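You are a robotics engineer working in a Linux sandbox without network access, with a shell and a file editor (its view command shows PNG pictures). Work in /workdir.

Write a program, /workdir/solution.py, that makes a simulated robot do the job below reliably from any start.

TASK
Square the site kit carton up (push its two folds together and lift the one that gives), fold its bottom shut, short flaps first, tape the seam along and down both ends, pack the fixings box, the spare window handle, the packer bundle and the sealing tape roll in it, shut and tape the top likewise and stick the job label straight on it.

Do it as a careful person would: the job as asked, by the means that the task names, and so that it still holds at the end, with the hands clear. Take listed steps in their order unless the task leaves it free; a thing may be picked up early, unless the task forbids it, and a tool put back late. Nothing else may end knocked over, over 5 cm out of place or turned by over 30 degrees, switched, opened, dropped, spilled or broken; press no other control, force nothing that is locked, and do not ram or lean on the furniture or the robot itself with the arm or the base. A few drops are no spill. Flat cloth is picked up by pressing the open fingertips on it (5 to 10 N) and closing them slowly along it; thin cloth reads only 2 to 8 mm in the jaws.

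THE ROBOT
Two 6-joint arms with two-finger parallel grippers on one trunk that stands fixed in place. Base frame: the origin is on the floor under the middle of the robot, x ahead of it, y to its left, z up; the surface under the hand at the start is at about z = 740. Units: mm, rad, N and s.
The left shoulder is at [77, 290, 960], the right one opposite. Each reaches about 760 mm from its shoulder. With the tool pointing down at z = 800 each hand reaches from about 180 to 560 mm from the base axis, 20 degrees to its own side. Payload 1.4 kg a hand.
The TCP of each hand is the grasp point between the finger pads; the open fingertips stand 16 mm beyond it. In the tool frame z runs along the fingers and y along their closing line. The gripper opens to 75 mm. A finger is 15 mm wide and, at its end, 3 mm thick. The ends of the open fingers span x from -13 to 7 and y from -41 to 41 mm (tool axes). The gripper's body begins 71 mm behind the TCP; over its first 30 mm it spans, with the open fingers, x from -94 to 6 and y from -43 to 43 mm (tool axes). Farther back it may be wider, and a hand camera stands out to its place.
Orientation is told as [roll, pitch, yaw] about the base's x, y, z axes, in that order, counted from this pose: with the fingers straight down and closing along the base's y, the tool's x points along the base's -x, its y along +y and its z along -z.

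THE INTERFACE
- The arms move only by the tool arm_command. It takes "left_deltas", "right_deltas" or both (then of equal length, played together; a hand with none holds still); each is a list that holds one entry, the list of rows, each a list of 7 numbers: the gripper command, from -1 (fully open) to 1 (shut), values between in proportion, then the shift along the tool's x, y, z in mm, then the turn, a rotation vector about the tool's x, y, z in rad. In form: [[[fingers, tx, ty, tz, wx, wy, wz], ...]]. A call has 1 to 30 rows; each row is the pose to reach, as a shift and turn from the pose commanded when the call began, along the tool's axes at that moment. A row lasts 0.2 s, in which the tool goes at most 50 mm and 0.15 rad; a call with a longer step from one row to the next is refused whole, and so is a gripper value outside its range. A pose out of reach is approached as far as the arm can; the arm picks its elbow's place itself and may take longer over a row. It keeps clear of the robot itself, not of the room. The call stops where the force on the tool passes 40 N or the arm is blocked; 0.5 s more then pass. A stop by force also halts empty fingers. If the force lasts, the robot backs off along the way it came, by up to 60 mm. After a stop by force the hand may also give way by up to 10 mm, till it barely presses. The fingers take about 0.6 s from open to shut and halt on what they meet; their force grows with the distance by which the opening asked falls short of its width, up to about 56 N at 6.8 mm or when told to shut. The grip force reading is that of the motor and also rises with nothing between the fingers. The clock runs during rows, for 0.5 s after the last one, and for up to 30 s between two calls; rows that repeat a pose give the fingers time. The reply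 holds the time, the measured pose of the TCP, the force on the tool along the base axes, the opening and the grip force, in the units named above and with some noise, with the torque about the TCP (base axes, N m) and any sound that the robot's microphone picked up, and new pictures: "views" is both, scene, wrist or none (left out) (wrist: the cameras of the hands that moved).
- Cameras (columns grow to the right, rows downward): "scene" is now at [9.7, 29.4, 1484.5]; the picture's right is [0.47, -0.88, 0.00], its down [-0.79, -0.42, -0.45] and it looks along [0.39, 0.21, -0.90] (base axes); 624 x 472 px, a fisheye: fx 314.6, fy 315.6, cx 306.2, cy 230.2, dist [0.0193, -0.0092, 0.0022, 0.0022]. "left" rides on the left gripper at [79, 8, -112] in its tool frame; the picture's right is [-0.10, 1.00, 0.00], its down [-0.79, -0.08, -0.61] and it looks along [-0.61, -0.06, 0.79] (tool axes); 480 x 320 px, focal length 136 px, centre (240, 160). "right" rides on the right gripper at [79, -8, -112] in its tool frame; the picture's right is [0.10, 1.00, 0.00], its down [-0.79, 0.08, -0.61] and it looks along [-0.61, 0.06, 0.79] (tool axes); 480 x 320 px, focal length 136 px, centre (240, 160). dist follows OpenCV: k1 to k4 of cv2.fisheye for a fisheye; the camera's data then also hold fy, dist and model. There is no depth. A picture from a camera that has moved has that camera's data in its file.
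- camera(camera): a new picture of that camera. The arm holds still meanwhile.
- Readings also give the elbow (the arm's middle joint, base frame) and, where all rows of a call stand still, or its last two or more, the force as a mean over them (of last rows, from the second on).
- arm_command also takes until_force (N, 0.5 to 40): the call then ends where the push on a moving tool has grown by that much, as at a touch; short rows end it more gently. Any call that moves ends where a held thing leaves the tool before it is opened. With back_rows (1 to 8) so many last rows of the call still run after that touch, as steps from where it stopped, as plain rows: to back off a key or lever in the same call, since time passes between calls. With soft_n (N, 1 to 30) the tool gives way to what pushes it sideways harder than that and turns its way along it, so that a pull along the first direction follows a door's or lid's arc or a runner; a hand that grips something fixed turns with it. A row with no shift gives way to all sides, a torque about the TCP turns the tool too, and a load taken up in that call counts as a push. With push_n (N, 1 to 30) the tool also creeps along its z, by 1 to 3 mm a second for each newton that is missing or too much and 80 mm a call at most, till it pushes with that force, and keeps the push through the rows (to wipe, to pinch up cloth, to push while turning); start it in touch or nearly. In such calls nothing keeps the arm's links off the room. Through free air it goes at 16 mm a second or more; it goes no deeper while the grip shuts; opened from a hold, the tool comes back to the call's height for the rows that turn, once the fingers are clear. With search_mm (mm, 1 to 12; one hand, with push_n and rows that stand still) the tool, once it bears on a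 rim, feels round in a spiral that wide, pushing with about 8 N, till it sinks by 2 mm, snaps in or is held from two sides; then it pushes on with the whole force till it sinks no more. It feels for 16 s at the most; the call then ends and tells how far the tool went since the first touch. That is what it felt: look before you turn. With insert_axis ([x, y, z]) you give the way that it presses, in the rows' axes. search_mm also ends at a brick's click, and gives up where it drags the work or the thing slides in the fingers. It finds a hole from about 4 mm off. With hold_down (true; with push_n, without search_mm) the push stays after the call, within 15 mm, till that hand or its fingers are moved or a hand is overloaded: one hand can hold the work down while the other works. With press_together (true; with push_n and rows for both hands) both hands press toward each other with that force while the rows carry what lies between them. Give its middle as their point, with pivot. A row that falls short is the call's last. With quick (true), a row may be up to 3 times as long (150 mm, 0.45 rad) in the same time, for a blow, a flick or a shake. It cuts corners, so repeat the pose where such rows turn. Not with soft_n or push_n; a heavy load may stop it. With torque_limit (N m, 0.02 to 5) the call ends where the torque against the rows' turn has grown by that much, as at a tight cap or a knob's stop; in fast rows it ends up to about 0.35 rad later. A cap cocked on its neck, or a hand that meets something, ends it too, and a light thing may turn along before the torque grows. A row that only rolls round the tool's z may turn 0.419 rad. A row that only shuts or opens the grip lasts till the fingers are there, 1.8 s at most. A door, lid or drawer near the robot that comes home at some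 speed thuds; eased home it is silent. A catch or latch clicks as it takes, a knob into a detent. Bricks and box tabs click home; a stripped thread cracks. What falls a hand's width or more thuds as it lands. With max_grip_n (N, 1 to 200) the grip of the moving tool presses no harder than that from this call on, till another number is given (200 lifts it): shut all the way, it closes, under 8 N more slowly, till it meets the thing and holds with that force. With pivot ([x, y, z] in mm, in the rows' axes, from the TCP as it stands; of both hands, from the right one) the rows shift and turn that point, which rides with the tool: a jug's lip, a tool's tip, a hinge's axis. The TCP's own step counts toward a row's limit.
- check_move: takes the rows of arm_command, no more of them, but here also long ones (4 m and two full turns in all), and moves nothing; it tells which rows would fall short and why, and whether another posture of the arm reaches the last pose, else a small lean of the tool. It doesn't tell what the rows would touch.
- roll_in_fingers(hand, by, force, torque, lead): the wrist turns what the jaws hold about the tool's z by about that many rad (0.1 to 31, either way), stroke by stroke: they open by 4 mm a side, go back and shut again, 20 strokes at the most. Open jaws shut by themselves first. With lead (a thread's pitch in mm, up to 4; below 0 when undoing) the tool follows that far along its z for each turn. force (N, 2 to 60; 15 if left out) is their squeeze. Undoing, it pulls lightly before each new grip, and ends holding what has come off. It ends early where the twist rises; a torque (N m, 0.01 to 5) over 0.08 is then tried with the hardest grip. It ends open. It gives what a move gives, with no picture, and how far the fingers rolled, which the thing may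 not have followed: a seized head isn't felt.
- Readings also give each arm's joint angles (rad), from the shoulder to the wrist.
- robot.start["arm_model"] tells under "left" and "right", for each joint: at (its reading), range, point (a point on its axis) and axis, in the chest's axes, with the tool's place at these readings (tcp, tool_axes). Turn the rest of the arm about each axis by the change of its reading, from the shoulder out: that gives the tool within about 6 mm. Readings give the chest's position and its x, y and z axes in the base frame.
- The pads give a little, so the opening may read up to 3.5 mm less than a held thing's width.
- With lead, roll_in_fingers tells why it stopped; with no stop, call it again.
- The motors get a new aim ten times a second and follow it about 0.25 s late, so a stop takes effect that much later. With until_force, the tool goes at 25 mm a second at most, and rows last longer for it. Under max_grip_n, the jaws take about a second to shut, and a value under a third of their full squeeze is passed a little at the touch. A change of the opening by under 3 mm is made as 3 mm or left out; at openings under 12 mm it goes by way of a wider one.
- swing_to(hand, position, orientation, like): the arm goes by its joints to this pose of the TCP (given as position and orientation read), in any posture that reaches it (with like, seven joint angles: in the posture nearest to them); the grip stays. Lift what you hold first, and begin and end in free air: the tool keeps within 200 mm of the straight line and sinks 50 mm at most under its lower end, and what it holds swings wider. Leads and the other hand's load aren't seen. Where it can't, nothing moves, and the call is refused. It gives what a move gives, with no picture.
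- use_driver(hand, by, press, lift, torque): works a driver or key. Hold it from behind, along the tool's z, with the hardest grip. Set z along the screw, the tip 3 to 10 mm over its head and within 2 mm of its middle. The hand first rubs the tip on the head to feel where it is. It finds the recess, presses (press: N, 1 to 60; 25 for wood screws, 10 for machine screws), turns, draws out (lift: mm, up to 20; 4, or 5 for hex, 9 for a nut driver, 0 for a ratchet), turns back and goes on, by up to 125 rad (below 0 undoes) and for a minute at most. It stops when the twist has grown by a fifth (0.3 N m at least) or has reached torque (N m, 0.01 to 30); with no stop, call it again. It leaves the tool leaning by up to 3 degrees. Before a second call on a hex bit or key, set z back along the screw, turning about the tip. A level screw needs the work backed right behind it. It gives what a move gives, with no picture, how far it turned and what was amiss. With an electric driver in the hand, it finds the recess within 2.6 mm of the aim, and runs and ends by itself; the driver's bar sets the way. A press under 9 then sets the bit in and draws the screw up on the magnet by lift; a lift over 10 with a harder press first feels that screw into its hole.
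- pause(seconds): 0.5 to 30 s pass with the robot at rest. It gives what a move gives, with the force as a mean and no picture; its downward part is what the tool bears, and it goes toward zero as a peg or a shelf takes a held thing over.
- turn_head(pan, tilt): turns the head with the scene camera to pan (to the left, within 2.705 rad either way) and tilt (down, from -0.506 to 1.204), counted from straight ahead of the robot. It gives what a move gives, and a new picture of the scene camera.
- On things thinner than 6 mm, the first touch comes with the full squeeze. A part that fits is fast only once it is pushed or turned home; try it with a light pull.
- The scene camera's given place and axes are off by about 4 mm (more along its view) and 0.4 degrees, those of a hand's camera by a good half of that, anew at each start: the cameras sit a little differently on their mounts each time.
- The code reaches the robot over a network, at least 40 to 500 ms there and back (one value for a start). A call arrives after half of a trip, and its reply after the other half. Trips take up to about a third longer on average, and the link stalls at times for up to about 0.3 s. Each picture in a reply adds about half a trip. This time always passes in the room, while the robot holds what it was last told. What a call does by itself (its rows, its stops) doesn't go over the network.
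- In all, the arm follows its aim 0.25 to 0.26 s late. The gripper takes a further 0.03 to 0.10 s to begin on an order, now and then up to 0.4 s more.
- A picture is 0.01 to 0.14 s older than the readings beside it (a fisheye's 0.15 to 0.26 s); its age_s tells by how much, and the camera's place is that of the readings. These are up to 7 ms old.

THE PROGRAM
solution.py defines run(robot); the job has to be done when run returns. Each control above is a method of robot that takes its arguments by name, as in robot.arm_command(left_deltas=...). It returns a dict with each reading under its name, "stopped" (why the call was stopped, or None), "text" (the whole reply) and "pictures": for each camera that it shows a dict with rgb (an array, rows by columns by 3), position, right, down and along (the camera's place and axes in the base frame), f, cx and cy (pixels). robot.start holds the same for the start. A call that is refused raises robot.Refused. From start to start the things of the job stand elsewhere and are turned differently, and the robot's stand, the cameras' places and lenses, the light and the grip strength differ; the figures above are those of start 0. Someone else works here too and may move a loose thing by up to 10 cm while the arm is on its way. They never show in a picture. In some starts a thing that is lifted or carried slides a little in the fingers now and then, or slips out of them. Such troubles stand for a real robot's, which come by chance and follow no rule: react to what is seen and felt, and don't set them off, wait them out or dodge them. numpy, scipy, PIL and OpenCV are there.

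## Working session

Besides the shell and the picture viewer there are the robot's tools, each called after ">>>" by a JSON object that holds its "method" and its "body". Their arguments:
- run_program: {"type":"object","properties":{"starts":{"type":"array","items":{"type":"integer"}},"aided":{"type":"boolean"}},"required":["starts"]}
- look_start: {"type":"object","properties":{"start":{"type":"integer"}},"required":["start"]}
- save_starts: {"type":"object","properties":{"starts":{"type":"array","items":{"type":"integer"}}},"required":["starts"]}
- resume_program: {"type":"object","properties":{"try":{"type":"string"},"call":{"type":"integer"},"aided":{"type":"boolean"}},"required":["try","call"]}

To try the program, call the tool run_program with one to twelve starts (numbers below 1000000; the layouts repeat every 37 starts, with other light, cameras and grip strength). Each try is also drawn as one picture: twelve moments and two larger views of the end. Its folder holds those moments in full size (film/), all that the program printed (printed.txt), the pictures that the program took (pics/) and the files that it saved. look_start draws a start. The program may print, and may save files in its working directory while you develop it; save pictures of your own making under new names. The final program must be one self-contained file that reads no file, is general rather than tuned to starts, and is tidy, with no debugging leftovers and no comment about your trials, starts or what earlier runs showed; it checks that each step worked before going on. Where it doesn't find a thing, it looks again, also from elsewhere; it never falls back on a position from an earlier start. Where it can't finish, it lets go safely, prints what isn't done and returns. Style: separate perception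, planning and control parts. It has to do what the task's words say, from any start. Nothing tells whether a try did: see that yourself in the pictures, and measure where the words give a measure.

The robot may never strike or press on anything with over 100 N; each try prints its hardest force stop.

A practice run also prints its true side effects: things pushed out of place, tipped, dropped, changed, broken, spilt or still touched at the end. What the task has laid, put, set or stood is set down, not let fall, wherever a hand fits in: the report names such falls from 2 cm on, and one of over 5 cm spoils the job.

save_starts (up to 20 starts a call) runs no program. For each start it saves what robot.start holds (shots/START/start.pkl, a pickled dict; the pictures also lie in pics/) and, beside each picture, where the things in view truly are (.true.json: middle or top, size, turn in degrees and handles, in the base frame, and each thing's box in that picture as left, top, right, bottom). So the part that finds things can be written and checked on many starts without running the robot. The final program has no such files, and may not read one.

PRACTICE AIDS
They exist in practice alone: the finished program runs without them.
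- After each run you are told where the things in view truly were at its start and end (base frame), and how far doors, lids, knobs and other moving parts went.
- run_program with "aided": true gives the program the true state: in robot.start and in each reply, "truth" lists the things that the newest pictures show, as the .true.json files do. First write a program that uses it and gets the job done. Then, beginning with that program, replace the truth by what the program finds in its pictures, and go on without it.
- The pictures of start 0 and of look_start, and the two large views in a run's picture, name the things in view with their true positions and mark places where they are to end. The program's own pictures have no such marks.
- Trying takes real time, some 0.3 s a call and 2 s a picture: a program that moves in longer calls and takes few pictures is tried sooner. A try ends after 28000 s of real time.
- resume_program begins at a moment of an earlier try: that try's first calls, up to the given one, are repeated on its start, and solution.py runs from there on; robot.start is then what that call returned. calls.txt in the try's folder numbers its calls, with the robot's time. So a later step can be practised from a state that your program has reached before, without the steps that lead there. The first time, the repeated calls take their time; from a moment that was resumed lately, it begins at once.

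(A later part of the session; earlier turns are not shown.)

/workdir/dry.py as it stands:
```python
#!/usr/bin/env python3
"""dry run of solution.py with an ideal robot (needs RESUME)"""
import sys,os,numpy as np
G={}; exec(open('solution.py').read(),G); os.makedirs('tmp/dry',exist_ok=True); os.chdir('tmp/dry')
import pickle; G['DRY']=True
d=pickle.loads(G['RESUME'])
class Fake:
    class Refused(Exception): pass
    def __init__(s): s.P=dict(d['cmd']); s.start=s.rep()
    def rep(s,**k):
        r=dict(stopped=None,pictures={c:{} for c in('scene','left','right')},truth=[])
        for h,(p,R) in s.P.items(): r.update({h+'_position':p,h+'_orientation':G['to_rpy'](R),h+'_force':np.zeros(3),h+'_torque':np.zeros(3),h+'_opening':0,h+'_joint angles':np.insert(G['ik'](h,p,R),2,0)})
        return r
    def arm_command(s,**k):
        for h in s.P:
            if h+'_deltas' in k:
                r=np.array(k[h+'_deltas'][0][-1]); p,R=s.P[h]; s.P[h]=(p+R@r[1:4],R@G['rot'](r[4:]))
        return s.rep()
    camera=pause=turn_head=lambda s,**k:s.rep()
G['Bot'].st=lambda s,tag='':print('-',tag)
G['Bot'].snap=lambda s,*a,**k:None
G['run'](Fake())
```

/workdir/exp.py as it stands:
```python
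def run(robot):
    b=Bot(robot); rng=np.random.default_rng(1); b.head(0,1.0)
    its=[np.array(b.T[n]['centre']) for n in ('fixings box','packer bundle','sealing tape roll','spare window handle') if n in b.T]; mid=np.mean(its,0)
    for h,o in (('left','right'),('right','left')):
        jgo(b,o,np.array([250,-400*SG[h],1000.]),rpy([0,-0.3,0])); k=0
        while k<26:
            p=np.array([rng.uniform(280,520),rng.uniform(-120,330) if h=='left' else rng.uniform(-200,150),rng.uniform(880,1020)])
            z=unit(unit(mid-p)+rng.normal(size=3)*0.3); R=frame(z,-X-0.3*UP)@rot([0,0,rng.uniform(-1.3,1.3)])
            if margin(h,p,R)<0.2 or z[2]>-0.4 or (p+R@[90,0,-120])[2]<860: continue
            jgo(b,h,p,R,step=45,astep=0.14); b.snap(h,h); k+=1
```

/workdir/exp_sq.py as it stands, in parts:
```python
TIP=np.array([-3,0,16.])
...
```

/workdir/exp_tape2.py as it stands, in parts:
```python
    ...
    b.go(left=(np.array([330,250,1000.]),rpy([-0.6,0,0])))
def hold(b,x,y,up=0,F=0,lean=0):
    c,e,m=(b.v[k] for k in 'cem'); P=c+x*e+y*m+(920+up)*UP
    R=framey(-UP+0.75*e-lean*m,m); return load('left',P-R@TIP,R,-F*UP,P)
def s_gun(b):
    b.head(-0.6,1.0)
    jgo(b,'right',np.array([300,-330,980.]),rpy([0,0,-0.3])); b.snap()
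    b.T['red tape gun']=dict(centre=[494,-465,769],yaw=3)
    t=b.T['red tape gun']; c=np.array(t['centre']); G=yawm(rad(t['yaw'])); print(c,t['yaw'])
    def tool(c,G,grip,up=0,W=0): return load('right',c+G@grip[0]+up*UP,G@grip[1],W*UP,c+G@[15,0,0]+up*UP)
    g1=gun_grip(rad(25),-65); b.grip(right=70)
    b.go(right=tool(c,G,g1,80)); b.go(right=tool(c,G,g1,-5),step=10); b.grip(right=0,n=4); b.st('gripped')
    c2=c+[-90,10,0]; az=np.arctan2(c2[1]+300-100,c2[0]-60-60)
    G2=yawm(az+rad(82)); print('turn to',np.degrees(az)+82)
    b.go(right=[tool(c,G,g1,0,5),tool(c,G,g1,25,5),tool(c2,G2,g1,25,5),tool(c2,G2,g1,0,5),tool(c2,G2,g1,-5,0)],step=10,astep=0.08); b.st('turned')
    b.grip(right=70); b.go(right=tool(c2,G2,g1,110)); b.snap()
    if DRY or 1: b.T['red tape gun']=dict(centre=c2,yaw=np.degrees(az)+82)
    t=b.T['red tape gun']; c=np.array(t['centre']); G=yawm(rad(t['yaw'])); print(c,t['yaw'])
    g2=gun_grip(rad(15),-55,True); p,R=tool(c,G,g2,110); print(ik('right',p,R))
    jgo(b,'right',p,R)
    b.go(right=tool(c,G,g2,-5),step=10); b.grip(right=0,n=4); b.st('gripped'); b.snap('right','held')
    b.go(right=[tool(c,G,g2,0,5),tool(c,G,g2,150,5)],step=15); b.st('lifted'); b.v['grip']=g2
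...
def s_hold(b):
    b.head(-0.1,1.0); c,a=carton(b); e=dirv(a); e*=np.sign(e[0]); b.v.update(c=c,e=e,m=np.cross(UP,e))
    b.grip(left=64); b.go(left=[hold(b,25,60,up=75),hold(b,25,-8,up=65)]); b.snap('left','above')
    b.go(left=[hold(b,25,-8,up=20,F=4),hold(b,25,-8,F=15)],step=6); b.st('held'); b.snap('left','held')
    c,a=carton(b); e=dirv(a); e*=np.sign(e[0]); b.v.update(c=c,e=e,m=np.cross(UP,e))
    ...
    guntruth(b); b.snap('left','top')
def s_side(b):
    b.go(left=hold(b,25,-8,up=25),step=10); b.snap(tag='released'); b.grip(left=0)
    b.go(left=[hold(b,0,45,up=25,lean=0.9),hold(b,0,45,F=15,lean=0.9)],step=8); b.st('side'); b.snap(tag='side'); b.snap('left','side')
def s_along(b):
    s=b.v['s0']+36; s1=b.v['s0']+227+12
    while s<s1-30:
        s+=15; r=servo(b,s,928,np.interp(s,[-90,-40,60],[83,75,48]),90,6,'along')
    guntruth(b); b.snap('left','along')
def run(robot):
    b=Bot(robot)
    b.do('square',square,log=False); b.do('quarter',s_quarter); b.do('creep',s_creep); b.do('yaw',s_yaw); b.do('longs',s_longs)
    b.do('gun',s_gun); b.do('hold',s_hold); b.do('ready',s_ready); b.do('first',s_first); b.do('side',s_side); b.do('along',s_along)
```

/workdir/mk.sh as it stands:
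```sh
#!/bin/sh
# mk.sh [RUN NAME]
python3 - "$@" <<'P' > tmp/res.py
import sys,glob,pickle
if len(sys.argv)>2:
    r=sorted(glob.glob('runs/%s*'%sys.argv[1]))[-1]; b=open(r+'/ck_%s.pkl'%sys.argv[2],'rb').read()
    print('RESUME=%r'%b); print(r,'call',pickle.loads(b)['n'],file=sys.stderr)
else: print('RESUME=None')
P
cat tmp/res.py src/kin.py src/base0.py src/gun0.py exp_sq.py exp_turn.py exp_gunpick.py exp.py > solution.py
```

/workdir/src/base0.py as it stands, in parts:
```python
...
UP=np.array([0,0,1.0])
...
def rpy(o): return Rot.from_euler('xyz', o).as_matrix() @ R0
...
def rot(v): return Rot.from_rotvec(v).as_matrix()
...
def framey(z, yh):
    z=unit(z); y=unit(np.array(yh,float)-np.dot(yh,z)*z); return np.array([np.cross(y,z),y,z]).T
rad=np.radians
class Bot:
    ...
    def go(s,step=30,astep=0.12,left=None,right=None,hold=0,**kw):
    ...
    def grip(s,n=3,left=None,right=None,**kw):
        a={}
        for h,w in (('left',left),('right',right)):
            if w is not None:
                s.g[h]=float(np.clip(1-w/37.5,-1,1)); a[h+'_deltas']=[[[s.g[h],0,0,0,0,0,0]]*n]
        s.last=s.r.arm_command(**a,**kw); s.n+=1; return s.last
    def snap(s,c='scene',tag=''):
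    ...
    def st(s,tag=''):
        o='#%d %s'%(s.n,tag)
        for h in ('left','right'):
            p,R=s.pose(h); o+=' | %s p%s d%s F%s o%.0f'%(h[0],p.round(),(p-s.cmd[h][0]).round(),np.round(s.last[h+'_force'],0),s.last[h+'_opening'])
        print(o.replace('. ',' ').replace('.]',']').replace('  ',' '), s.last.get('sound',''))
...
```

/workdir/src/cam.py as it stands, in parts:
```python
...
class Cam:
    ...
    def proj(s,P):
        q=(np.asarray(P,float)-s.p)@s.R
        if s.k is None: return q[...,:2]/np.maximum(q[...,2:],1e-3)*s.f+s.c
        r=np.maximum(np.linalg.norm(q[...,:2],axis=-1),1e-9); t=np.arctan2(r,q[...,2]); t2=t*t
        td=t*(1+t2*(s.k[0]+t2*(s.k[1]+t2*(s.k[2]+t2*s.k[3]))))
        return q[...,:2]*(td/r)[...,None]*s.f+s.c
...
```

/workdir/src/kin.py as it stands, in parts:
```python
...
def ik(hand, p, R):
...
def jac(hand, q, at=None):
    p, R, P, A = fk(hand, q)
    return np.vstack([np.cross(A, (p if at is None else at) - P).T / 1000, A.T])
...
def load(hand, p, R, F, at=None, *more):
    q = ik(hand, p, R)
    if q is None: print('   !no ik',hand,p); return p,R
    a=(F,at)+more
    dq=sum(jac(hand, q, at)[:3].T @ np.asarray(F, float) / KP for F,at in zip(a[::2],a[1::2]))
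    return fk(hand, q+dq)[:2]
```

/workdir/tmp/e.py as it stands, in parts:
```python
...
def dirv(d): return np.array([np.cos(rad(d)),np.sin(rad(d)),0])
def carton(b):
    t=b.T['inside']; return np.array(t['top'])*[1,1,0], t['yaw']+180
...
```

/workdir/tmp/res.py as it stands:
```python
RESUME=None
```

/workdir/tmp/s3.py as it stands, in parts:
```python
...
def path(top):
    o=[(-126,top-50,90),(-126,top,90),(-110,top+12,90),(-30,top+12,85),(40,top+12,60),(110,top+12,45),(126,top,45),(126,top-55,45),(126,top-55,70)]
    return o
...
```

View /workdir/tmp/m.png

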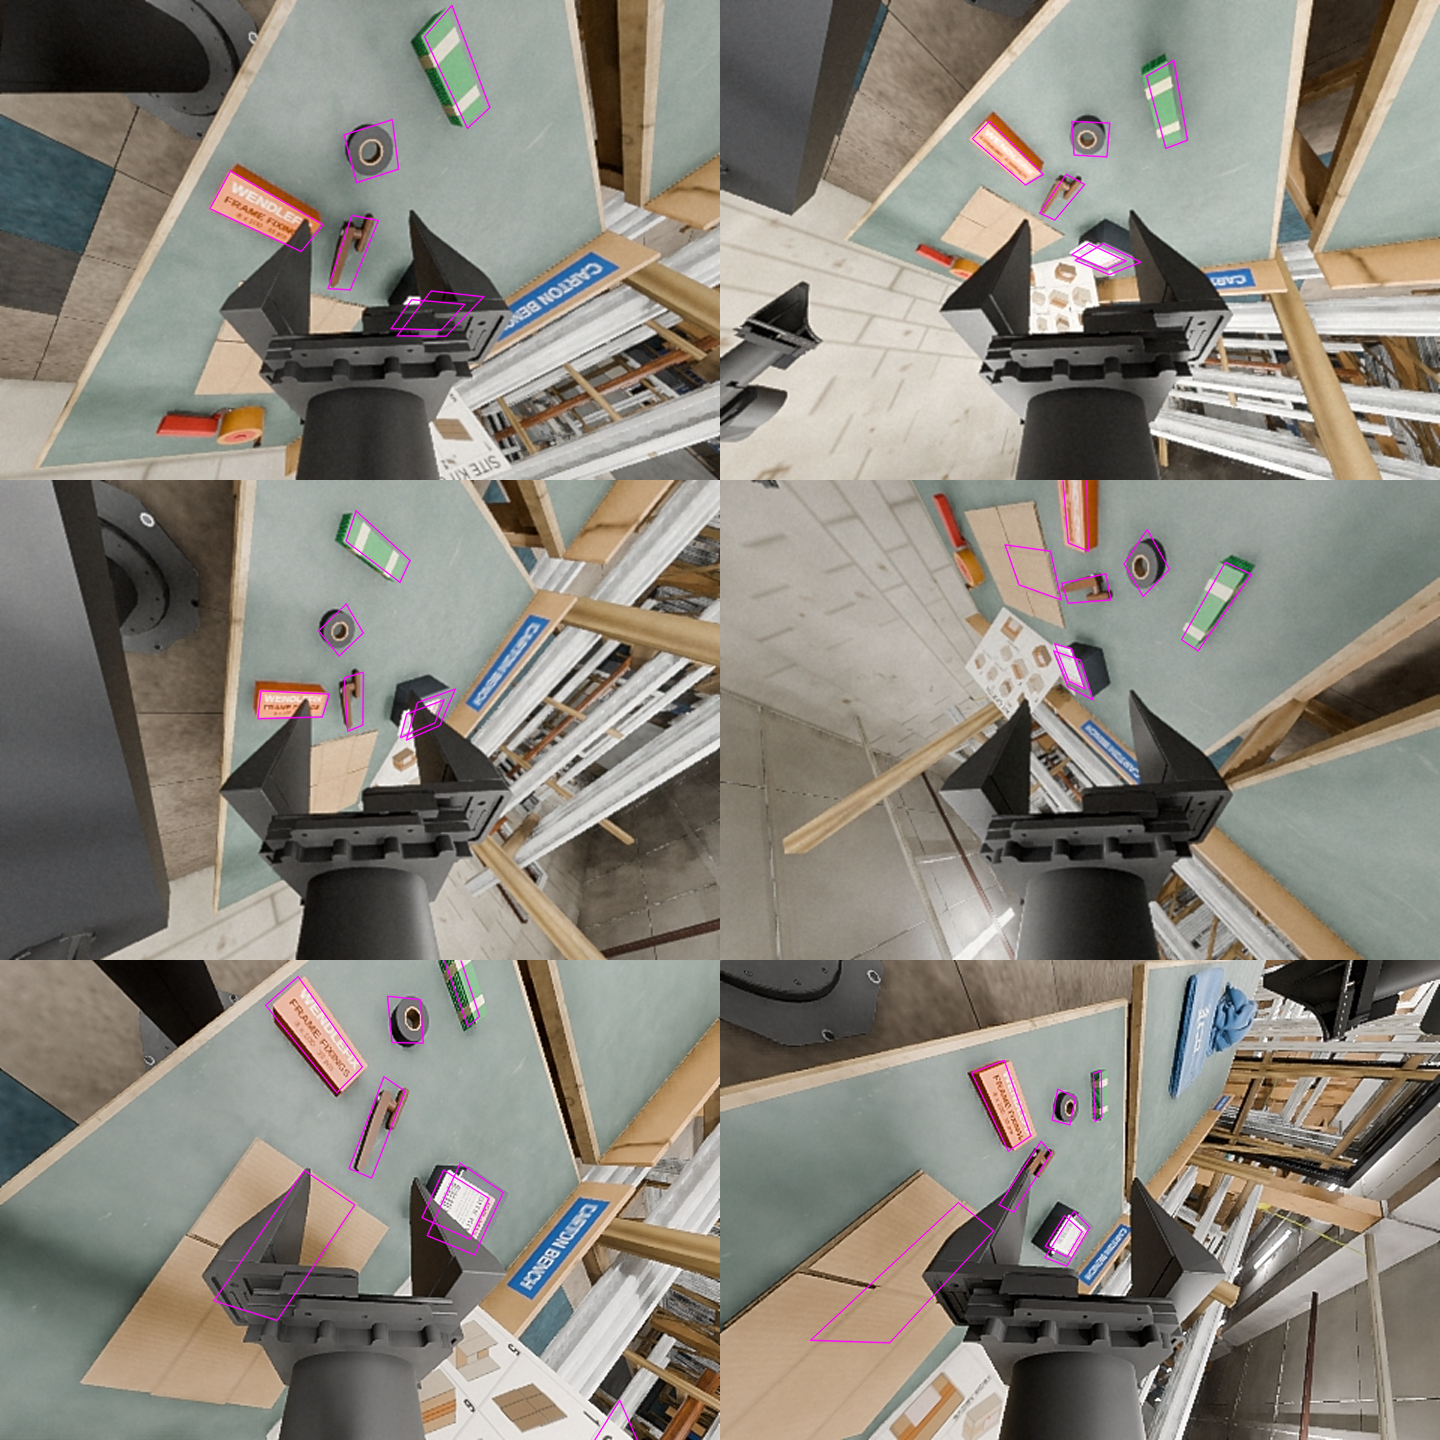

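```bash
cd /workdir; cat > tmp/calib.py <<'E'
import pickle, numpy as np, cv2, sys
from PIL import Image
from scipy.optimize import least_squares
from scipy.ndimage import map_coordinates
sys.path.insert(0,'src'); RESUME=None
from cam import Cam
exec(open('src/kin.py').read()); exec(open('src/base0.py').read())
def cuboid(c,s,yaw,eye):
    a=rad(yaw); E=rot([0,0,a]); h=np.array(s)/2; c=np.array(c,float); out=[]
    vis=lambda k,sg:(eye-(c+sg*h[k]*E[:,k]))@(sg*E[:,k])>0
    for k in range(3):
        i,j=[x for x in range(3) if x!=k]
        for si in (1,-1):
            for sj in (1,-1):
                if vis(i,si)!=vis(j,sj):
                    for t in np.linspace(-.8,.8,max(2,int(s[k]/10))): out.append((c+si*h[i]*E[:,i]+sj*h[j]*E[:,j]+t*h[k]*E[:,k],E[:,k]))
    return out
def model(T,eye):
    o=[]
    for n in ('fixings box','packer bundle'):
        if n in T: t=T[n]; o+=cuboid(t['centre'],t['size'],t['yaw'],eye)
    if 'sealing tape roll' in T:
        c=np.array(T['sealing tape roll']['centre'])
        for a in np.arange(16)*np.pi/8:
            r=np.array([np.cos(a),np.sin(a),0]); top=(eye-c)@r<27
            o.append((c+27*r+(10 if top else -10)*UP,np.cross(UP,r)))
    t=T['site kit carton inside']; a=rad(t['yaw']); ex=np.array([np.cos(a),np.sin(a),0]); ey=np.cross(UP,ex); c=np.array(t['top'])*[1,1,0]+42*ey+745*UP
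    for x in np.linspace(-100,250,15):
        for y in (-122,122): o.append((c+x*ex+y*ey,ex))
    for y in np.linspace(-110,110,12):
        for x in (-111,261): o.append((c+x*ex+y*ey,ey))
    return np.array([x[0] for x in o]),np.array([x[1] for x in o])
res={}
for run in (24,57,14):
    L=pickle.load(open('runs/035_start%d/log.pkl'%run,'rb')); T={}
    for e in L:
        for t in e['truth']: T[t['name']]=t
    ims=[]
    for h in ('left','right'):
        E=[e for e in L if e['cam']==h]
        mask=np.std([e['pic']['rgb'].mean(2) for e in E],0)<27; mask&=np.mean([e['pic']['rgb'].mean(2) for e in E],0)<95; mask=cv2.dilate(cv2.morphologyEx(mask.astype(np.uint8),cv2.MORPH_CLOSE,np.ones((9,9))),np.ones((9,9)))
        for e in E:
            cam=Cam(e['pic']); p0,R0_=cam.p.copy(),cam.R.copy(); P,D=model(T,p0)
            im=cv2.GaussianBlur(e['pic']['rgb'].astype(np.float32),(0,0),0.7)
            def setx(x): cam.p=p0+x[:3]; cam.R=rot(x[3:]/200)@R0_
            x=np.zeros(6)
            for rng,sc in ((9,4),(6,2),(4,1),(2.5,.7),(2,.5)):
                setx(x); uv=cam.proj(P); d=cam.proj(P+D)-uv; d/=np.linalg.norm(d,axis=1)[:,None]+1e-9; n=d[:,::-1]*[1,-1]
                ok=(uv[:,0]>5)&(uv[:,0]<475)&(uv[:,1]>5)&(uv[:,1]<315)&((P-cam.p)@cam.R[:,2]>30); ok[ok]&=mask[uv[ok,1].astype(int),uv[ok,0].astype(int)]==0
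                if ok.sum()<25: break
                s=np.arange(-rng,rng+.01,.25); S=uv[ok,None]+s[None,:,None]*n[ok,None]
                sm=lambda S:np.stack([map_coordinates(im[...,k],[S[...,1],S[...,0]],order=1,mode='nearest') for k in range(3)],-1)
                g=sm(S+.7*n[ok,None])-sm(S-.7*n[ok,None]); g=np.linalg.norm(g-0.7*g.mean(-1,keepdims=True),axis=-1)*np.exp(-.5*(s/rng)**2)
                tg=S[np.arange(len(S)),g.argmax(1)]
                def f(x): setx(x); return np.r_[((cam.proj(P[ok])-tg)*n[ok]).sum(1),x[:3]/30,x[3:]/40]
                r=least_squares(f,x,loss='cauchy',f_scale=sc); x=r.x
            else:
                setx(x); good=(np.abs(r.fun[:-6])<.8).mean(); C=np.linalg.inv(r.jac.T@r.jac)*.25
                res.setdefault((run,h),[]).append(dict(x=x,C=C,good=good,n=ok.sum(),p=p0,last=e['last'],cmd=e['cmd'][h]))
                v=e['pic']['rgb'].copy()
                for u in cam.proj(P[ok]): cv2.circle(v,tuple((u*16).astype(int)),12,(255,0,255),-1,cv2.LINE_AA,4)
                ims.append(v)
    for h in ('left','right'):
        print(run,h)
        for d in res[run,h]:
            if d['good']<.65 or np.sqrt(np.diag(d['C'])).max()>2.5: continue
            l=d['last']; p=np.array(l[h+'_position']); R=rpy(l[h+'_orientation']); w=d['x'][3:]/200; dp=d['x'][:3]+np.cross(w,p-d['p']); q=ik(h,p,R)
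            dq=np.linalg.solve(jac(h,q),np.r_[dp/1000,w])
            print('  g%.2f tcp'%d['good'],dp.round(0),'w',np.degrees(w).round(1),'dq',(dq*1000).round(),'q',q.round(1))
pickle.dump(res,open('tmp/calib.pkl','wb'))
Image.fromarray(np.vstack([np.hstack(ims[i:i+3]) for i in (0,3,27)])).save('tmp/m.png')
E
python3 tmp/calib.py | sed 's/\. / /g; s/  */ /g' | head -120
```

```text
24 left
 g0.96 tcp [-0 -1 2.] w [ 0.9 -0.8 0.1] dq [11 -1 -5 7 21 14.] q [ 0.6 0.5 1.5 1.1 1.8 -0.1]
 g0.95 tcp [ 0 -0 1.] w [ 1.1 -0.6 0.1] dq [ 9 7 -10 10 22 10.] q [0.7 0.5 1.6 1 1.8 0.1]
 g0.85 tcp [-8 2 5.] w [ 1.7 -0.4 0.5] dq [-15 -49 6 39 19 -22.] q [-0.6 -0.2 2.3 0.7 0.6 -0.6]
 g0.94 tcp [-4 -2 6.] w [ 1.9 -1.3 0.6] dq [ 30 -36 9 1 46 31.] q [ 0.2 -0 1.9 1 1.3 -0.3]
 g0.91 tcp [-4 -3 0.] w [ 0.9 -0.4 -0.1] dq [ 27 10 -10 23 22 26.] q [ 0.9 -0 2.2 0.7 2.2 1.3]
 g0.95 tcp [-2 -1 4.] w [ 0.8 -0.3 -0.5] dq [ 18 -11 -8 21 17 5.] q [ 0.4 -0.1 2.2 0.8 1.8 0.6]
 g0.93 tcp [-2 -4 7.] w [ 1.1 -0.7 -0.1] dq [ 25 -16 -8 27 22 24.] q [0.3 0.2 2.1 0.9 2 0.1]
 g0.94 tcp [-1 -1 4.] w [ 0.7 -0.6 0 ] dq [ 13 -0 -12 18 19 10.] q [ 0.8 -0.1 2.1 0.9 2 -0.3]
 g1.00 tcp [-0 1 4.] w [ 1.8 -1.4 -0 ] dq [ 11 -25 18 -17 34 13.] q [ 0.2 0.7 1.2 1.3 1.2 -0.4]
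 g0.93 tcp [-2 -2 1.] w [ 1 -1.1 0.2] dq [19 -8 8 -2 26 21.] q [0.6 0.4 1.4 1.3 1.8 0.2]
 g0.75 tcp [-15 -18 10.] w [ 3.4 -1 0.4] dq [ 91 73 -118 167 48 129.] q [0.9 0.2 1.8 1.1 2.3 1.7]
 g0.93 tcp [-4 -2 3.] w [ 1.9 -1 0.4] dq [37 -8 -4 17 57 12.] q [ 0.6 -0.1 2.2 0.4 1.6 -0.3]
 g0.79 tcp [-17 -8 24.] w [ 5 -1.4 0.7] dq [ 23 -151 38 12 70 52.] q [-0.4 0.1 1.9 1.1 0.6 -0.2]
 g0.93 tcp [-3 1 3.] w [ 1.5 -0.9 0.3] dq [ 12 -29 18 -6 31 12.] q [ 0.1 0.2 1.8 0.9 1.2 -0 ]
 g0.86 tcp [-3 -6 0.] w [ 0.6 0 -0 ] dq [ 14 30 -45 39 4 20.] q [1.1 0.6 1.4 1.2 2.4 0.9]
 g0.91 tcp [-4 -0 2.] w [ 1.2 -0.2 -0 ] dq [ 9 -26 6 11 22 4.] q [-0.1 -0.1 2.3 0.7 0.9 0.6]
 g0.98 tcp [-1 -1 5.] w [ 0.3 0 -0.8] dq [ 5 3 -25 24 3 -10.] q [0.3 0 1.8 1.2 1.6 1.3]
 g0.96 tcp [2 1 1.] w [ 1.2 -0.8 0.2] dq [ 8 1 -11 5 27 6.] q [ 0.4 0.1 1.7 1.2 1.3 -0.4]
 g0.84 tcp [-1 -1 -0.] w [ 0.9 -0.8 -0.2] dq [ 9 -10 12 -11 20 6.] q [0.4 0.8 1.1 1.2 1.3 0.9]
 g0.95 tcp [-3 -1 2.] w [ 0.9 0.3 -0 ] dq [ 14 -15 -6 29 20 -1.] q [ 0.1 -0.2 2.4 0.2 1.2 0.7]
 g0.86 tcp [-8 -0 9.] w [ 2 -0.9 0.6] dq [ 26 -54 -3 32 46 17.] q [-0.1 -0.4 2.2 0.9 1.2 -0.4]
 g0.91 tcp [ 0 -1 4.] w [ 0.3 -0.8 0.1] dq [ 7 -4 -5 6 14 8.] q [ 0.8 0.4 1.6 1 2 -0.4]
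 g0.89 tcp [-7 1 4.] w [ 2.4 -1.5 0.2] dq [ 3 -69 43 -27 32 22.] q [-0.3 0.3 1.9 1.1 0.7 -0.3]
 g0.97 tcp [-2 0 5.] w [ 0.7 -0.6 0.1] dq [ 14 -5 -11 24 20 10.] q [ 0.9 -0.2 2.3 0.6 2.1 -0.3]
 g0.76 tcp [-5 0 22.] w [ 4.8 -1.6 -0.2] dq [ 29 -80 0 28 82 27.] q [-0.1 0.5 1.6 1.1 1 -0.4]
24 right
 g0.92 tcp [ 3 -2 -5.] w [-0.7 1.7 0 ] dq [ -5 31 -39 47 7 -13.] q [0.1 0.4 1.9 0.4 0.9 1.5]
 g0.75 tcp [ -3 -14 -11.] w [ 2.1 -0.3 -0.3] dq [-54 -27 88 -71 -57 -16.] q [ 0.4 -0.1 2.1 0.3 1.1 -0.2]
 g0.91 tcp [ 2 -2 -4.] w [-1 1.4 0.6] dq [ -2 45 -66 59 11 -17.] q [0.3 0.8 1.2 1.2 1 1 ]
 g0.82 tcp [ 0 -2 -6.] w [-0.6 1.1 -0.4] dq [-5 18 -3 7 7 -1.] q [0.2 0.5 2 0.4 0.5 0.4]
 g0.86 tcp [ 1 -2 -3.] w [-0.6 0.4 0.6] dq [ -0 18 -21 21 12 -14.] q [-0 0.6 1.4 1.2 0.7 0.5]
 g0.93 tcp [ 1 -4 -6.] w [-0.7 0.9 -0.5] dq [-12 9 6 9 3 -7.] q [0.4 0.1 2.1 0.5 0.8 0.9]
 g0.86 tcp [ 0 -8 0.] w [-0.9 -0 -0.7] dq [ -2 -11 7 24 11 6.] q [1.2 0.2 1.7 0.6 2.4 1.2]
 g0.70 tcp [ -4 0 -12.] w [-1.9 -0.4 -0.3] dq [ 13 -8 48 -37 37 7.] q [0.4 0.8 1.1 0.9 1.2 1 ]
 g0.85 tcp [ 1 -5 -5.] w [-0.2 0.9 -0.1] dq [-23 17 2 12 -12 -23.] q [ 0.2 -0.4 2.3 0.7 0.8 -0.6]
 g0.89 tcp [-0 -3 -4.] w [-0.4 1.2 -0 ] dq [-11 20 -6 18 3 -17.] q [ 0 -0.2 2.4 0.6 0.9 0.9]
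 g0.92 tcp [-0 -7 -4.] w [-0.8 0.8 -0.6] dq [-19 2 3 14 -4 -8.] q [ 0.6 -0.4 2.5 0.3 1.7 0.5]
 g0.91 tcp [ 2 -7 -4.] w [-1.5 0.7 -0.8] dq [-10 7 -9 29 9 -2.] q [0.8 0.5 1.7 0.4 1.5 0.8]
 g0.93 tcp [-4 -1 2.] w [-1.3 -0.9 0.8] dq [ 1 -25 10 -2 26 2.] q [-0 0.7 1.7 1.3 0.5 0.5]
 g0.89 tcp [ 3 -3 -5.] w [-0.4 1.3 0.2] dq [ -8 39 -43 35 -0 -14.] q [ 0.2 0.5 1.3 1 1.1 -0.9]
 g0.83 tcp [ 4 3 -3.] w [-2.6 1.1 -1 ] dq [ 8 46 -77 76 30 8.] q [0.8 0.4 1.7 0.4 1.3 0 ]
 g0.91 tcp [-2 -5 -5.] w [-0.8 -0 -0.5] dq [ -5 -12 25 -5 13 -2.] q [ 0.6 -0 1.9 0.8 1.1 -0.1]
 g0.92 tcp [ 1 -7 -4.] w [-1.1 0.6 -1 ] dq [-13 -4 10 14 10 -2.] q [ 0.6 -0 1.9 0.5 1.2 0.8]
 g0.90 tcp [ 2 -7 -2.] w [-1.2 0.5 -0.6] dq [-14 -0 -1 24 4 -6.] q [0.8 0 1.9 0.5 1.4 0.3]
 g0.81 tcp [-1 2 -5.] w [-0.3 0.3 -0.3] dq [ 8 0 19 -35 5 24.] q [-0 0.1 2.2 1 0.6 -0.9]
 g0.81 tcp [ 1 -7 -3.] w [-1.2 0.3 -0.2] dq [-10 2 4 13 8 -10.] q [0.7 0.3 1.8 0.6 1.5 1.1]
 g0.74 tcp [ 6 -2 -5.] w [-0.6 1.6 0.8] dq [ -4 56 -68 74 3 -38.] q [ 0.1 0.4 1.8 0.7 0.5 -0.2]
 g0.94 tcp [-0 -4 -3.] w [-1 0.5 -0.1] dq [-4 7 -3 16 11 -8.] q [ 0.5 0.5 1.3 1 1.1 -0.4]
57 left
 g0.99 tcp [8 3 0.] w [ 2.7 0.2 -0.5] dq [ -2 51 -74 53 37 -8.] q [0.7 0.6 1.3 1.3 1.6 0.1]
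 g0.85 tcp [ 1 -6 -1.] w [1.3 2.5 0.2] dq [ 44 -9 -7 -12 50 67.] q [-0.5 -0.1 2.2 0.8 0.6 -0.7]
 g0.99 tcp [-1 1 0.] w [2.6 0.7 0 ] dq [ 22 13 -20 21 46 16.] q [ 0.2 0.1 1.7 1.2 1.3 -0.3]
 g0.87 tcp [3 3 2.] w [ 2.8 1.9 -0.7] dq [ 7 48 -57 55 34 -9.] q [0.3 0 2.1 0.9 1.7 0.6]
 g0.88 tcp [ 5 -3 17.] w [ 4 0.9 -1.2] dq [ 38 25 -87 99 57 37.] q [0.2 0.5 1.7 1.3 1.8 0.1]
 g0.89 tcp [7 1 2.] w [ 3.3 0.4 -0.2] dq [ -1 53 -49 37 36 -12.] q [ 0.8 -0 2 1 1.9 -0.3]
 g0.85 tcp [ 2 -5 -5.] w [1.6 2 0.7] dq [ 49 -14 15 -61 57 92.] q [-0.4 -0.2 2.7 0.3 0.5 -0.6]
 g0.92 tcp [ 4 3 -2.] w [3.3 1 0.7] dq [ 6 44 -52 53 43 -7.] q [ 0.5 -0 2.1 0.5 1.5 -0.3]
 g0.91 tcp [ 4 -6 -3.] w [ 1.5 2.3 -0.6] dq [ 36 19 -27 1 40 44.] q [-0.4 0.2 1.7 1.2 0.7 -0.3]
 g0.97 tcp [ 3 1 -1.] w [ 2.5 1.5 -0.4] dq [ 14 38 -55 45 40 7.] q [ 0.1 0.4 1.6 1.2 1.2 -0.1]
 g0.94 tcp [ 2 -2 -6.] w [ 2.1 2.3 -0.6] dq [ 26 39 -33 19 40 17.] q [-0.1 0.1 2 1 0.9 0.5]
 g0.88 tcp [ 7 2 -8.] w [2 3.2 0.2] dq [ 8 71 -64 54 31 -8.] q [ 0.1 -0.1 2.3 0.4 1.2 0.6]
 g0.92 tcp [ 0 -2 -1.] w [2 2.3 0.3] dq [ 38 31 -28 24 52 26.] q [-0.1 -0.3 2.1 0.9 1.2 -0.4]
 g0.95 tcp [10 -0 3.] w [ 2.8 0.7 -0.6] dq [ -6 65 -94 66 29 -14.] q [ 0.7 0.5 1.4 1.3 1.9 -0.4]
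 g0.89 tcp [-4 -8 4.] w [ 3.8 0.4 -0.4] dq [ 46 -58 24 -35 49 85.] q [-0.2 0.4 1.8 1.2 0.8 -0.3]
 g0.94 tcp [ 3 -3 2.] w [ 2.6 1.4 -0.8] dq [ 25 28 -62 45 45 19.] q [-0.1 0.6 1.4 1.3 1 -0.5]
 g0.94 tcp [ 2 -1 -1.] w [2.4 1.8 0 ] dq [ 30 36 -34 27 48 15.] q [ 0.1 -0.2 2.1 0.9 1.2 -1 ]
 g0.95 tcp [ 3 -4 -2.] w [ 2.5 1.2 -0.7] dq [ 29 20 -35 8 40 36.] q [-0 0.4 1.8 1.1 0.7 -0.7]
 g0.93 tcp [ 2 -8 -0.] w [ 1.3 2.2 -1.4] dq [ 44 -4 -13 4 31 45.] q [-0.6 0.3 2 1.1 0.8 0.4]
 g0.93 tcp [-3 -6 8.] w [ 3.5 1.3 -0.2] dq [ 49 3 -41 53 64 43.] q [-0.1 0.2 1.6 1.3 1.5 0.3]
 g0.95 tcp [ 4 -2 -3.] w [ 1.7 2.2 -0.8] dq [ 25 35 -45 31 38 17.] q [-0.3 0.3 1.8 1.1 1 0.3]
 g0.89 tcp [ 8 6 -2.] w [ 3.6 0.8 -0.6] dq [-15 51 -66 64 18 -32.] q [1 0.4 1.5 1 1.9 1 ]
57 right
 g0.81 tcp [ 2 -3 -1.] w [-1.9 0.8 1.1] dq [ -6 27 -55 66 2 -29.] q [0.8 0.5 1.6 0.6 1.4 0.7]
 g0.81 tcp [ 3 -3 -4.] w [-1.5 0.5 0.5] dq [-16 7 -2 7 -18 -24.] q [ 1.1 0 2.4 -0.2 2.3 0.7]
 g0.90 tcp [ 2 -7 -4.] w [-1.2 -0 1.6] dq [-13 17 -11 33 2 -53.] q [ 0.5 0 1.8 0.9 1 -0.2]
 g0.92 tcp [-6 -6 -6.] w [-0.7 -1.5 -0.4] dq [ 6 -42 62 -32 27 -5.] q [0.6 0 1.9 0.6 1.1 0.7]
 g0.92 tcp [ 1 -7 -1.] w [-1.3 -0.1 0.7] dq [-10 -1 -5 30 3 -31.] q [0.8 0.1 1.9 0.6 1.3 0.3]
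 g0.70 tcp [ 1 -16 -17.] w [ 2.1 -1.4 3.2] dq [ -63 105 -28 92 -10 -230.] q [-0 0.2 2.1 1.1 0.6 -1 ]
 g0.82 tcp [ 3 -3 1.] w [-1.4 0.8 0.8] dq [ -7 26 -48 54 4 -23.] q [0.7 0.4 1.7 0.7 1.3 1 ]
 g0.87 tcp [ 2 -8 -3.] w [-1.5 -0 1.3] dq [-17 5 -2 24 -2 -45.] q [ 0.7 0 2 0.7 1.3 -0.5]
 g0.89 tcp [-2 -2 -3.] w [-1.4 0.1 1.1] dq [ 6 8 -10 22 10 -21.] q [0.7 0.4 1.8 0.5 1.4 0.5]
 g0.98 tcp [ 1 -2 -2.] w [-1.4 -0.8 0.4] dq [ -0 2 -15 27 24 -24.] q [0.4 0.3 2.1 0.4 0.7 1.3]
 g0.71 tcp [ -7 -11 -13.] w [ 2.3 -2.4 1.4] dq [-37 -51 123 -93 -30 -69.] q [ 0.2 0.4 1.7 1.1 1.2 -0.5]
 g0.89 tcp [ 4 -1 -1.] w [-0.9 0.3 1.8] dq [ 8 33 -47 37 21 -25.] q [-0 0.4 2 1.1 0.8 0.7]
 g0.92 tcp [-3 -2 -1.] w [-1.2 -0.3 1.2] dq [ 7 4 -9 21 19 -19.] q [0.5 0.9 1 1.1 1.1 0.3]
14 left
 g0.96 tcp [ 4 -0 1.] w [-0.4 1.2 0.6] dq [ 11 15 -18 -1 9 32.] q [-0.5 -0.1 2.2 0.9 0.6 -0.7]
 g0.93 tcp [ 3 4 -1.] w [-0.3 2 0.7] dq [-32 14 -17 14 -29 -21.] q [0.8 0.2 1.9 1 2 1.4]
 g0.96 tcp [ 0 1 -1.] w [0.5 0.8 0.7] dq [ -4 15 -11 14 3 8.] q [0.3 0.1 2 1 1.7 0.7]
 g0.90 tcp [ 4 3 -2.] w [0.6 1.3 1.2] dq [-24 31 -23 15 -9 -2.] q [ 0.8 0 1.9 1 1.9 -0.3]
 g0.88 tcp [2 1 0.] w [-0.1 1 0.6] dq [ 3 6 -8 -1 9 23.] q [-0.4 -0.2 2.7 0.4 0.5 -0.6]
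 g0.95 tcp [ 1 4 -3.] w [0.5 0.8 0.9] dq [-10 13 -7 11 2 4.] q [ 0.6 -0 2.1 0.5 1.5 -0.3]
 g0.98 tcp [ 3 -1 1.] w [0.1 0.8 0.3] dq [ 8 11 -17 1 7 22.] q [-0.4 0.3 1.7 1.3 0.7 -0.3]
 g0.98 tcp [ 1 2 -2.] w [0.5 0.7 1.1] dq [-6 12 -7 3 6 14.] q [ 0.1 0.5 1.5 1.2 1.2 -0.1]
 g0.96 tcp [ 3 -0 -3.] w [0.1 1.4 0.6] dq [ 1 25 -13 4 3 15.] q [-0.1 0.1 2 1.1 0.9 0.5]
 g0.89 tcp [ 3 0 -3.] w [0.4 1.6 0.7] dq [ 2 29 -25 20 11 11.] q [ 0.1 -0 2.2 0.4 1.2 0.6]
 g0.97 tcp [-0 -0 -1.] w [-0.1 0.8 0.7] dq [ 2 9 -6 5 6 14.] q [-0.1 -0.3 2.1 1 1.2 -0.4]
 g0.99 tcp [ 3 -0 -1.] w [0.5 0.7 0.7] dq [ 3 8 -8 -8 5 25.] q [-0.2 0.4 1.8 1.3 0.8 -0.3]
 g0.99 tcp [ 1 -0 -0.] w [0.4 0.8 0.8] dq [ 6 15 -13 8 12 18.] q [ 0.1 -0.2 2 1 1.3 -1 ]
 g0.99 tcp [ 3 -1 -2.] w [0.6 0.6 0.7] dq [ 4 10 -7 -12 7 26.] q [-0 0.4 1.8 1.1 0.8 -0.7]
 g0.94 tcp [ 2 -1 4.] w [0.6 0.5 0.8] dq [ 6 -18 -2 -1 5 31.] q [-0.6 0.3 2 1.1 0.8 0.4]
 g0.89 tcp [2 2 2.] w [0.4 0.3 0.5] dq [ -3 3 -15 10 7 8.] q [-0.2 0.3 1.8 1.1 1 0.3]
 g0.89 tcp [ 7 5 -6.] w [0.6 2.3 1 ] dq [-32 33 -29 23 -29 -10.] q [1 0.4 1.5 1.1 1.9 1 ]
 g0.89 tcp [ 1 2 -2.] w [0.3 1.1 0.7] dq [ -5 23 -19 16 3 7.] q [0.2 0.2 2 0.8 1.5 0.1]
 g0.96 tcp [-1 2 -2.] w [-0.2 0.1 0.3] dq [-7 -2 11 -7 -3 -1.] q [0.1 0.2 1.8 1.1 1.4 0.8]
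 g0.89 tcp [ 4 1 -4.] w [ 0.2 1.8 -0.1] dq [-33 46 -20 1 -36 -9.] q [ 0.6 -0.6 2.8 0 1.8 0.7]
 g0.93 tcp [4 3 4.] w [0.8 0.3 0.9] dq [ -1 3 -26 11 10 23.] q [-0.2 0.1 2 1.3 0.9 -1.7]
14 right
 g0.83 tcp [ 1 -1 -7.] w [-0.7 -3.5 1.4] dq [ 5 -17 29 -49 16 -28.] q [-0 0.2 2.1 1.1 0.6 -1 ]
 g0.91 tcp [-1 0 7.] w [ 0.6 -3.2 -0.1] dq [ 10 -48 33 -40 19 2.] q [ 0.5 -0.2 2.4 0.3 1.3 1.8]
 g0.96 tcp [0 4 2.] w [ 0.8 -2.4 -0.2] dq [ 14 -29 37 -54 18 15.] q [0.7 0.5 1.7 0.8 1.3 0.9]
 g0.65 tcp [ 7 20 -2.] w [-4.5 1.4 0.8] dq [ 46 111 -186 141 56 6.] q [0.7 0.4 1.8 0.5 1.3 0.5]
 g0.90 tcp [ 2 6 -7.] w [-0 -2.4 1.1] dq [ 20 -15 41 -68 8 1.] q [ 0.2 0.4 1.6 1.1 1.1 -0.5]
 g0.93 tcp [-2 -1 -5.] w [-1 -3.3 1.3] dq [ 6 -25 29 -50 21 -16.] q [-0 0.4 1.9 1.1 0.8 0.7]
 g0.81 tcp [-7 0 -5.] w [-1 -3 0.2] dq [ 3 -43 65 -75 14 0.] q [-0.1 0.4 2.2 0.6 0.5 0.1]
 g0.86 tcp [-6 2 3.] w [ 0.4 -3.5 -0.5] dq [ 19 -63 71 -76 28 17.] q [0.4 0.1 2.1 0.4 1.1 0.8]
 g0.99 tcp [-5 6 2.] w [-0.2 -3.9 0.5] dq [ 31 -54 64 -75 46 18.] q [ 0.6 0.6 1.3 1 0.8 -0.5]
 g0.93 tcp [-6 2 2.] w [-1.4 -3.5 0.1] dq [ 9 -54 39 -43 22 -6.] q [-0.1 -0 2.4 0.4 0.5 1.2]
 g0.89 tcp [ 2 3 -5.] w [ 0.2 -2.9 0.4] dq [ 15 -26 40 -68 11 8.] q [0.3 0 2.1 0.9 1.1 0.1]
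```

```bash
cd /workdir
cp exp_tape2.py exp.py; python3 - <<'E'
s=open('exp.py').read()
a=s.index('def hold('); b=s.index('def s_gun')
s=s[:a]+'''def hold(b,x,y,up=0,F=0,lean=55):
    c,e,m=(b.v[k] for k in 'cem'); P=c+x*e+y*m+(918+up)*UP
    R=framey(-UP*np.cos(rad(lean))-m*np.sin(rad(lean))+0.15*e,m); return load('left',P-R@TIP,R,-F*UP,P)
'''+s[b:]
a=s.index('    b.grip(left=64)'); b=s.index("    c,a=carton(b); e=dirv(a); e*=np.sign(e[0]); b.v.update(c=c,e=e,m=np.cross(UP,e))\ndef s_ready")
s=s[:a]+'''    b.grip(left=0); b.go(left=[hold(b,20,60,up=75),hold(b,20,-30,up=65)]); b.snap('left','above')
    b.go(left=[hold(b,20,-30,up=20,F=4),hold(b,20,-28,F=8)],step=6); b.st('held'); b.snap('left','held'); b.snap(tag='held')
    b.go(left=[hold(b,20,-16,F=12)],step=6); b.st('held'); b.snap('left','held'); b.snap(tag='held')
'''+s[b:]
a=s.index('def s_side'); b=s.index('def s_along')
s=s[:a]+'''def s_side(b):
    b.go(left=[hold(b,20,-14,up=8),hold(b,10,50,up=10,lean=50)],step=10); b.snap(tag='released')
    b.go(left=hold(b,10,50,F=14,lean=50),step=6); b.st('side'); b.snap(tag='side'); b.snap('left','side')
'''+s[b:]
open('exp.py','w').write(s)
E
sed -i "s/b.do('first',s_first); b.do('side',s_side); b.do('along',s_along)/b.do('first',s_first)/" exp.py; ./mk.sh 034 gun; ./dry.py | grep -v '^  #' | head -30
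```

```text
- held
- held
== ck hold 114
- side
  gun [400.0, -447.0, 769.0] 43.0 0 [[343.0, -523.0, 769.0]] model [ 531.02 -113.75 1147.18] [ 457.82 -107.85 1208.13] roller [ 584.45 -113.44 1006.76]
- behind
  gun [400.0, -447.0, 769.0] 43.0 0 [[343.0, -523.0, 769.0]] model [ 623.77  -36.51 1054.17] [ 592.31  -38.49 1144.25] roller [597.33 -24.   906.8 ]
== ck ready 117
   !margin right -0.09 [ 580.11  -35.09 1091.56]
  gun [400.0, -447.0, 769.0] 43.0 0 [[343.0, -523.0, 769.0]] model [ 592.35  -32.65 1035.51] [ 583.07  -37.63 1130.36] roller [531.41 -19.88 898.77]
  gun [400.0, -447.0, 769.0] 43.0 0 [[343.0, -523.0, 769.0]] model [ 549.97  -41.76 1069.46] [ 523.85  -36.88 1161.13] roller [515.28 -37.52 923.34]
  gun [400.0, -447.0, 769.0] 43.0 0 [[343.0, -523.0, 769.0]] model [ 523.49  -29.16 1068.35] [ 497.81  -24.27 1160.14] roller [488.06 -25.2  922.4 ]
== ck first 131runs/034_start3 call 109
```

>>> {"method": "resume_program", "body": {"try": "runs/034_start3", "call": 109, "aided": true}}

```text
start 3: the program ran to its end; ended at 385 s after 43 calls; force stops 0; side effects: site carton back bottom is still touched; site gun is still touched; site carton front bottom is still touched; picture: runs/036_start3/film.png
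truly, at the start (base frame, mm): fixings box middle [391.0, 160.0, 756.0], turned 27.0 degrees; site kit carton inside top [413.0, -34.0, 818.0], turned -91.0 degrees; spare window handle middle [500.0, 365.0, 749.0], turned 68.0 degrees; packer bundle middle [597.0, 163.0, 752.0], turned 154.0 degrees; sealing tape roll middle [398.0, 319.0, 750.0], turned -102.0 degrees; job label middle [707.0, 185.0, 815.0], turned -100.0 degrees; site kit carton front bottom flap middle [369.0, -33.0, 742.0], turned to 0.0 degrees (shut 90.0, open 0.0); site kit carton left bottom flap middle [373.0, 2.0, 748.0], turned to 0.0 degrees (shut 90.0, open 0.0); site kit carton back bottom flap middle [367.0, -183.0, 751.0], turned to 0.0 degrees (shut 90.0, open 0.0); site kit carton left wall middle [456.0, 1.0, 748.0], turned to 2.0 degrees (shut 90.0, open 0.0); site kit carton back wall middle [453.0, -184.0, 751.0], turned to 178.0 degrees (shut 90.0, open 0.0); site kit carton front top flap middle [541.0, -35.0, 742.0], turned to 0.0 degrees (shut 90.0, open 0.0); site kit carton left top flap middle [538.0, 0.0, 748.0], turned to 0.0 degrees (shut 90.0, open 0.0); site kit carton back top flap middle [540.0, -185.0, 751.0], turned to 0.0 degrees (shut 90.0, open 0.0)
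truly, at the end (base frame, mm): site kit carton middle [426.0, 75.0, 864.0], turned 172.0 degrees; fixings box middle [390.0, 162.0, 756.0], turned 24.0 degrees; site kit carton inside top [415.0, -1.0, 906.0], turned 172.0 degrees; spare window handle middle [500.0, 365.0, 749.0], turned 68.0 degrees; packer bundle middle [597.0, 163.0, 752.0], turned 154.0 degrees; sealing tape roll middle [398.0, 319.0, 750.0], turned -102.0 degrees; job label middle [707.0, 185.0, 815.0], turned -100.0 degrees; site kit carton back bottom flap middle [405.0, -38.0, 912.0], turned to 90.3 degrees (shut 90.0, open 0.0); site kit carton front bottom flap middle [421.0, 38.0, 920.0], turned to 78.1 degrees (shut 90.0, open 0.0); red tape gun middle [552.0, -30.0, 1067.0], turned -16.0 degrees; site kit carton right bottom flap middle [340.0, 9.0, 908.0], turned to 90.0 degrees (shut 90.0, open 0.0); site kit carton right wall middle [302.0, 15.0, 864.0], turned to 88.1 degrees (shut 90.0, open 0.0); site kit carton right top flap middle [302.0, 15.0, 781.0], turned to 0.0 degrees (shut 90.0, open 0.0); label feeder middle [732.0, 181.0, 777.0], turned -100.0 degrees
truly, parts that move: site kit carton front bottom flap turns from 90 (shut) to 0 (open) degrees: 0 at the start, 0 to 90.3 on the way, 78.1 at the end; site kit carton left bottom flap turns from 90 (shut) to 0 (open) degrees: 0 at the start, 0 to 90 on the way, 90 at the end; site kit carton back bottom flap turns from 90 (shut) to 0 (open) degrees: 0 at the start, 0 to 90.3 on the way, 90.3 at the end; site kit carton left wall turns from 90 (shut) to 0 (open) degrees: 2 at the start, 2 to 89.6 on the way, 88.1 at the end; site kit carton back wall turns from 90 (shut) to 0 (open) degrees: 178 at the start, 90.4 to 178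 on the way, 91.9 at the end; site kit carton front top flap turns from 90 (shut) to 0 (open) degrees: 0 at the start, 0 to 1 on the way, 1 at the end; site kit carton left top flap turns from 90 (shut) to 0 (open) degrees: 0 at the start, 0 to 0 on the way, 0 at the end; site kit carton back top flap turns from 90 (shut) to 0 (open) degrees: 0 at the start, -3.7 to 0.7 on the way, -3.5 at the end
15.   -0.  869.] b85 roll-0 yaw0 push [ 1.  -0.2  0.5] L [425. -25. 933.] 
  #134 seek aim -88 868 b88 | at [-115.    1.  869.] b84 roll-1 yaw1 push [ 1.3 -0.2 -0.1] L [425. -25. 933.] 
  #135 seek aim -80 868 b88 | at [-115.    1.  871.] b83 roll-1 yaw1 push [ 1.7 -0.1 -0.3] L [425. -25. 933.] 
  #136 press aim -115 868 b88 | at [-112.    3.  878.] b87 roll-1 yaw-0 push [ 3.8  0.2 -1.3] L [425. -25. 933.] 
#137  [scene] in[416.  -1. 906.]/171 bbf=90 lbf=90 fbf=78 rbf=90 lw=88
  gun [579.0, -31.0, 1021.0] -1.0 90 [[556.0, -28.0, 1114.0]] model [ 569.46  -26.12 1021.08] [ 548.94  -23.95 1114.26] roller [525.98 -17.82 877.51]
  #138 up aim -112 876 b88 | at [-113.    2.  880.] b87 roll-0 yaw-0 push [ 3.1 -0.3 -0.3] L [425. -25. 933.] 
  #139 up aim -112 884 b88 | at [-113.    1.  889.] b87 roll-0 yaw-0 push [ 3.1 -0.4 -0.5] L [425. -25. 933.] 
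  #140 up aim -112 892 b88 | at [-113.    0.  901.] b87 roll-0 yaw-0 push [ 3.1  0.1 -0.8] L [425. -25. 933.] 
  #141 up aim -112 900 b88 | at [-113.   -0.  909.] b87 roll-0 yaw-0 push [ 3.   0.1 -0.5] L [425. -25. 933.] 
  #142 up aim -112 908 b88 | at [-106.    0.  918.] b88 roll-1 yaw-1 push [ 2.6  0.3 -1.1] L [424. -25. 933.] 
  #143 up aim -112 916 b88 | at [-105.   -1.  919.] b89 roll-0 yaw-0 push [ 2.6 -0.  -0.7] L [424. -25. 933.] 
  #144 corner aim -110 922 b86 | at [-105.   -1.  920.] b88 roll-0 yaw-0 push [ 3.   0.4 -2.3] L [424. -25. 933.] 
  #145 corner aim -106 926 b85 | at [-105.   -4.  920.] b86 roll0 yaw-0 push [ 3.1  0.  -3.3] L [424. -25. 933.] 
  #146 corner aim -100 928 b84 | at [-106.   -4.  919.] b84 roll1 yaw1 push [ 2.3 -0.  -4.9] L [424. -25. 933.] 
#147  [scene] in[415.  -1. 906.]/172 bbf=90 lbf=90 fbf=78 rbf=90 lw=88
  gun [562.0, -31.0, 1065.0] -16.0 89 [[534.0, -26.0, 1156.0]] model [ 553.79  -27.32 1064.8 ] [ 527.85  -21.7  1156.47] roller [518.97 -23.34 918.7 ]
  #148 top aim -92 928 b83 | at [-105.   -3.  919.] b82 roll1 yaw1 push [ 2.8  0.2 -5.5] L [424. -25. 933.] 
  #149 top aim -84 928 b83 | at [-104.   -3.  919.] b81 roll1 yaw2 push [ 3.4  0.3 -5.6] L [424. -25. 933.] 
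  #150 top aim -76 928 b83 | at [-103.   -2.  919.] b80 roll1 yaw2 push [ 4.3  0.4 -5.1] L [424. -24. 933.] 
#151  [scene] in[415.  -1. 906.]/172 bbf=90 lbf=90 fbf=78 rbf=90 lw=88
  gun [552.0, -30.0, 1067.0] -16.0 89 [[518.0, -22.0, 1156.0]] model [ 542.67  -24.83 1067.43] [ 511.49  -17.72 1157.35] roller [516.67 -21.53 919.49]
#152 top [left] in[415.  -1. 906.]/172 bbf=90 lbf=90 fbf=78 rbf=90 lw=88
== ck first 152
```

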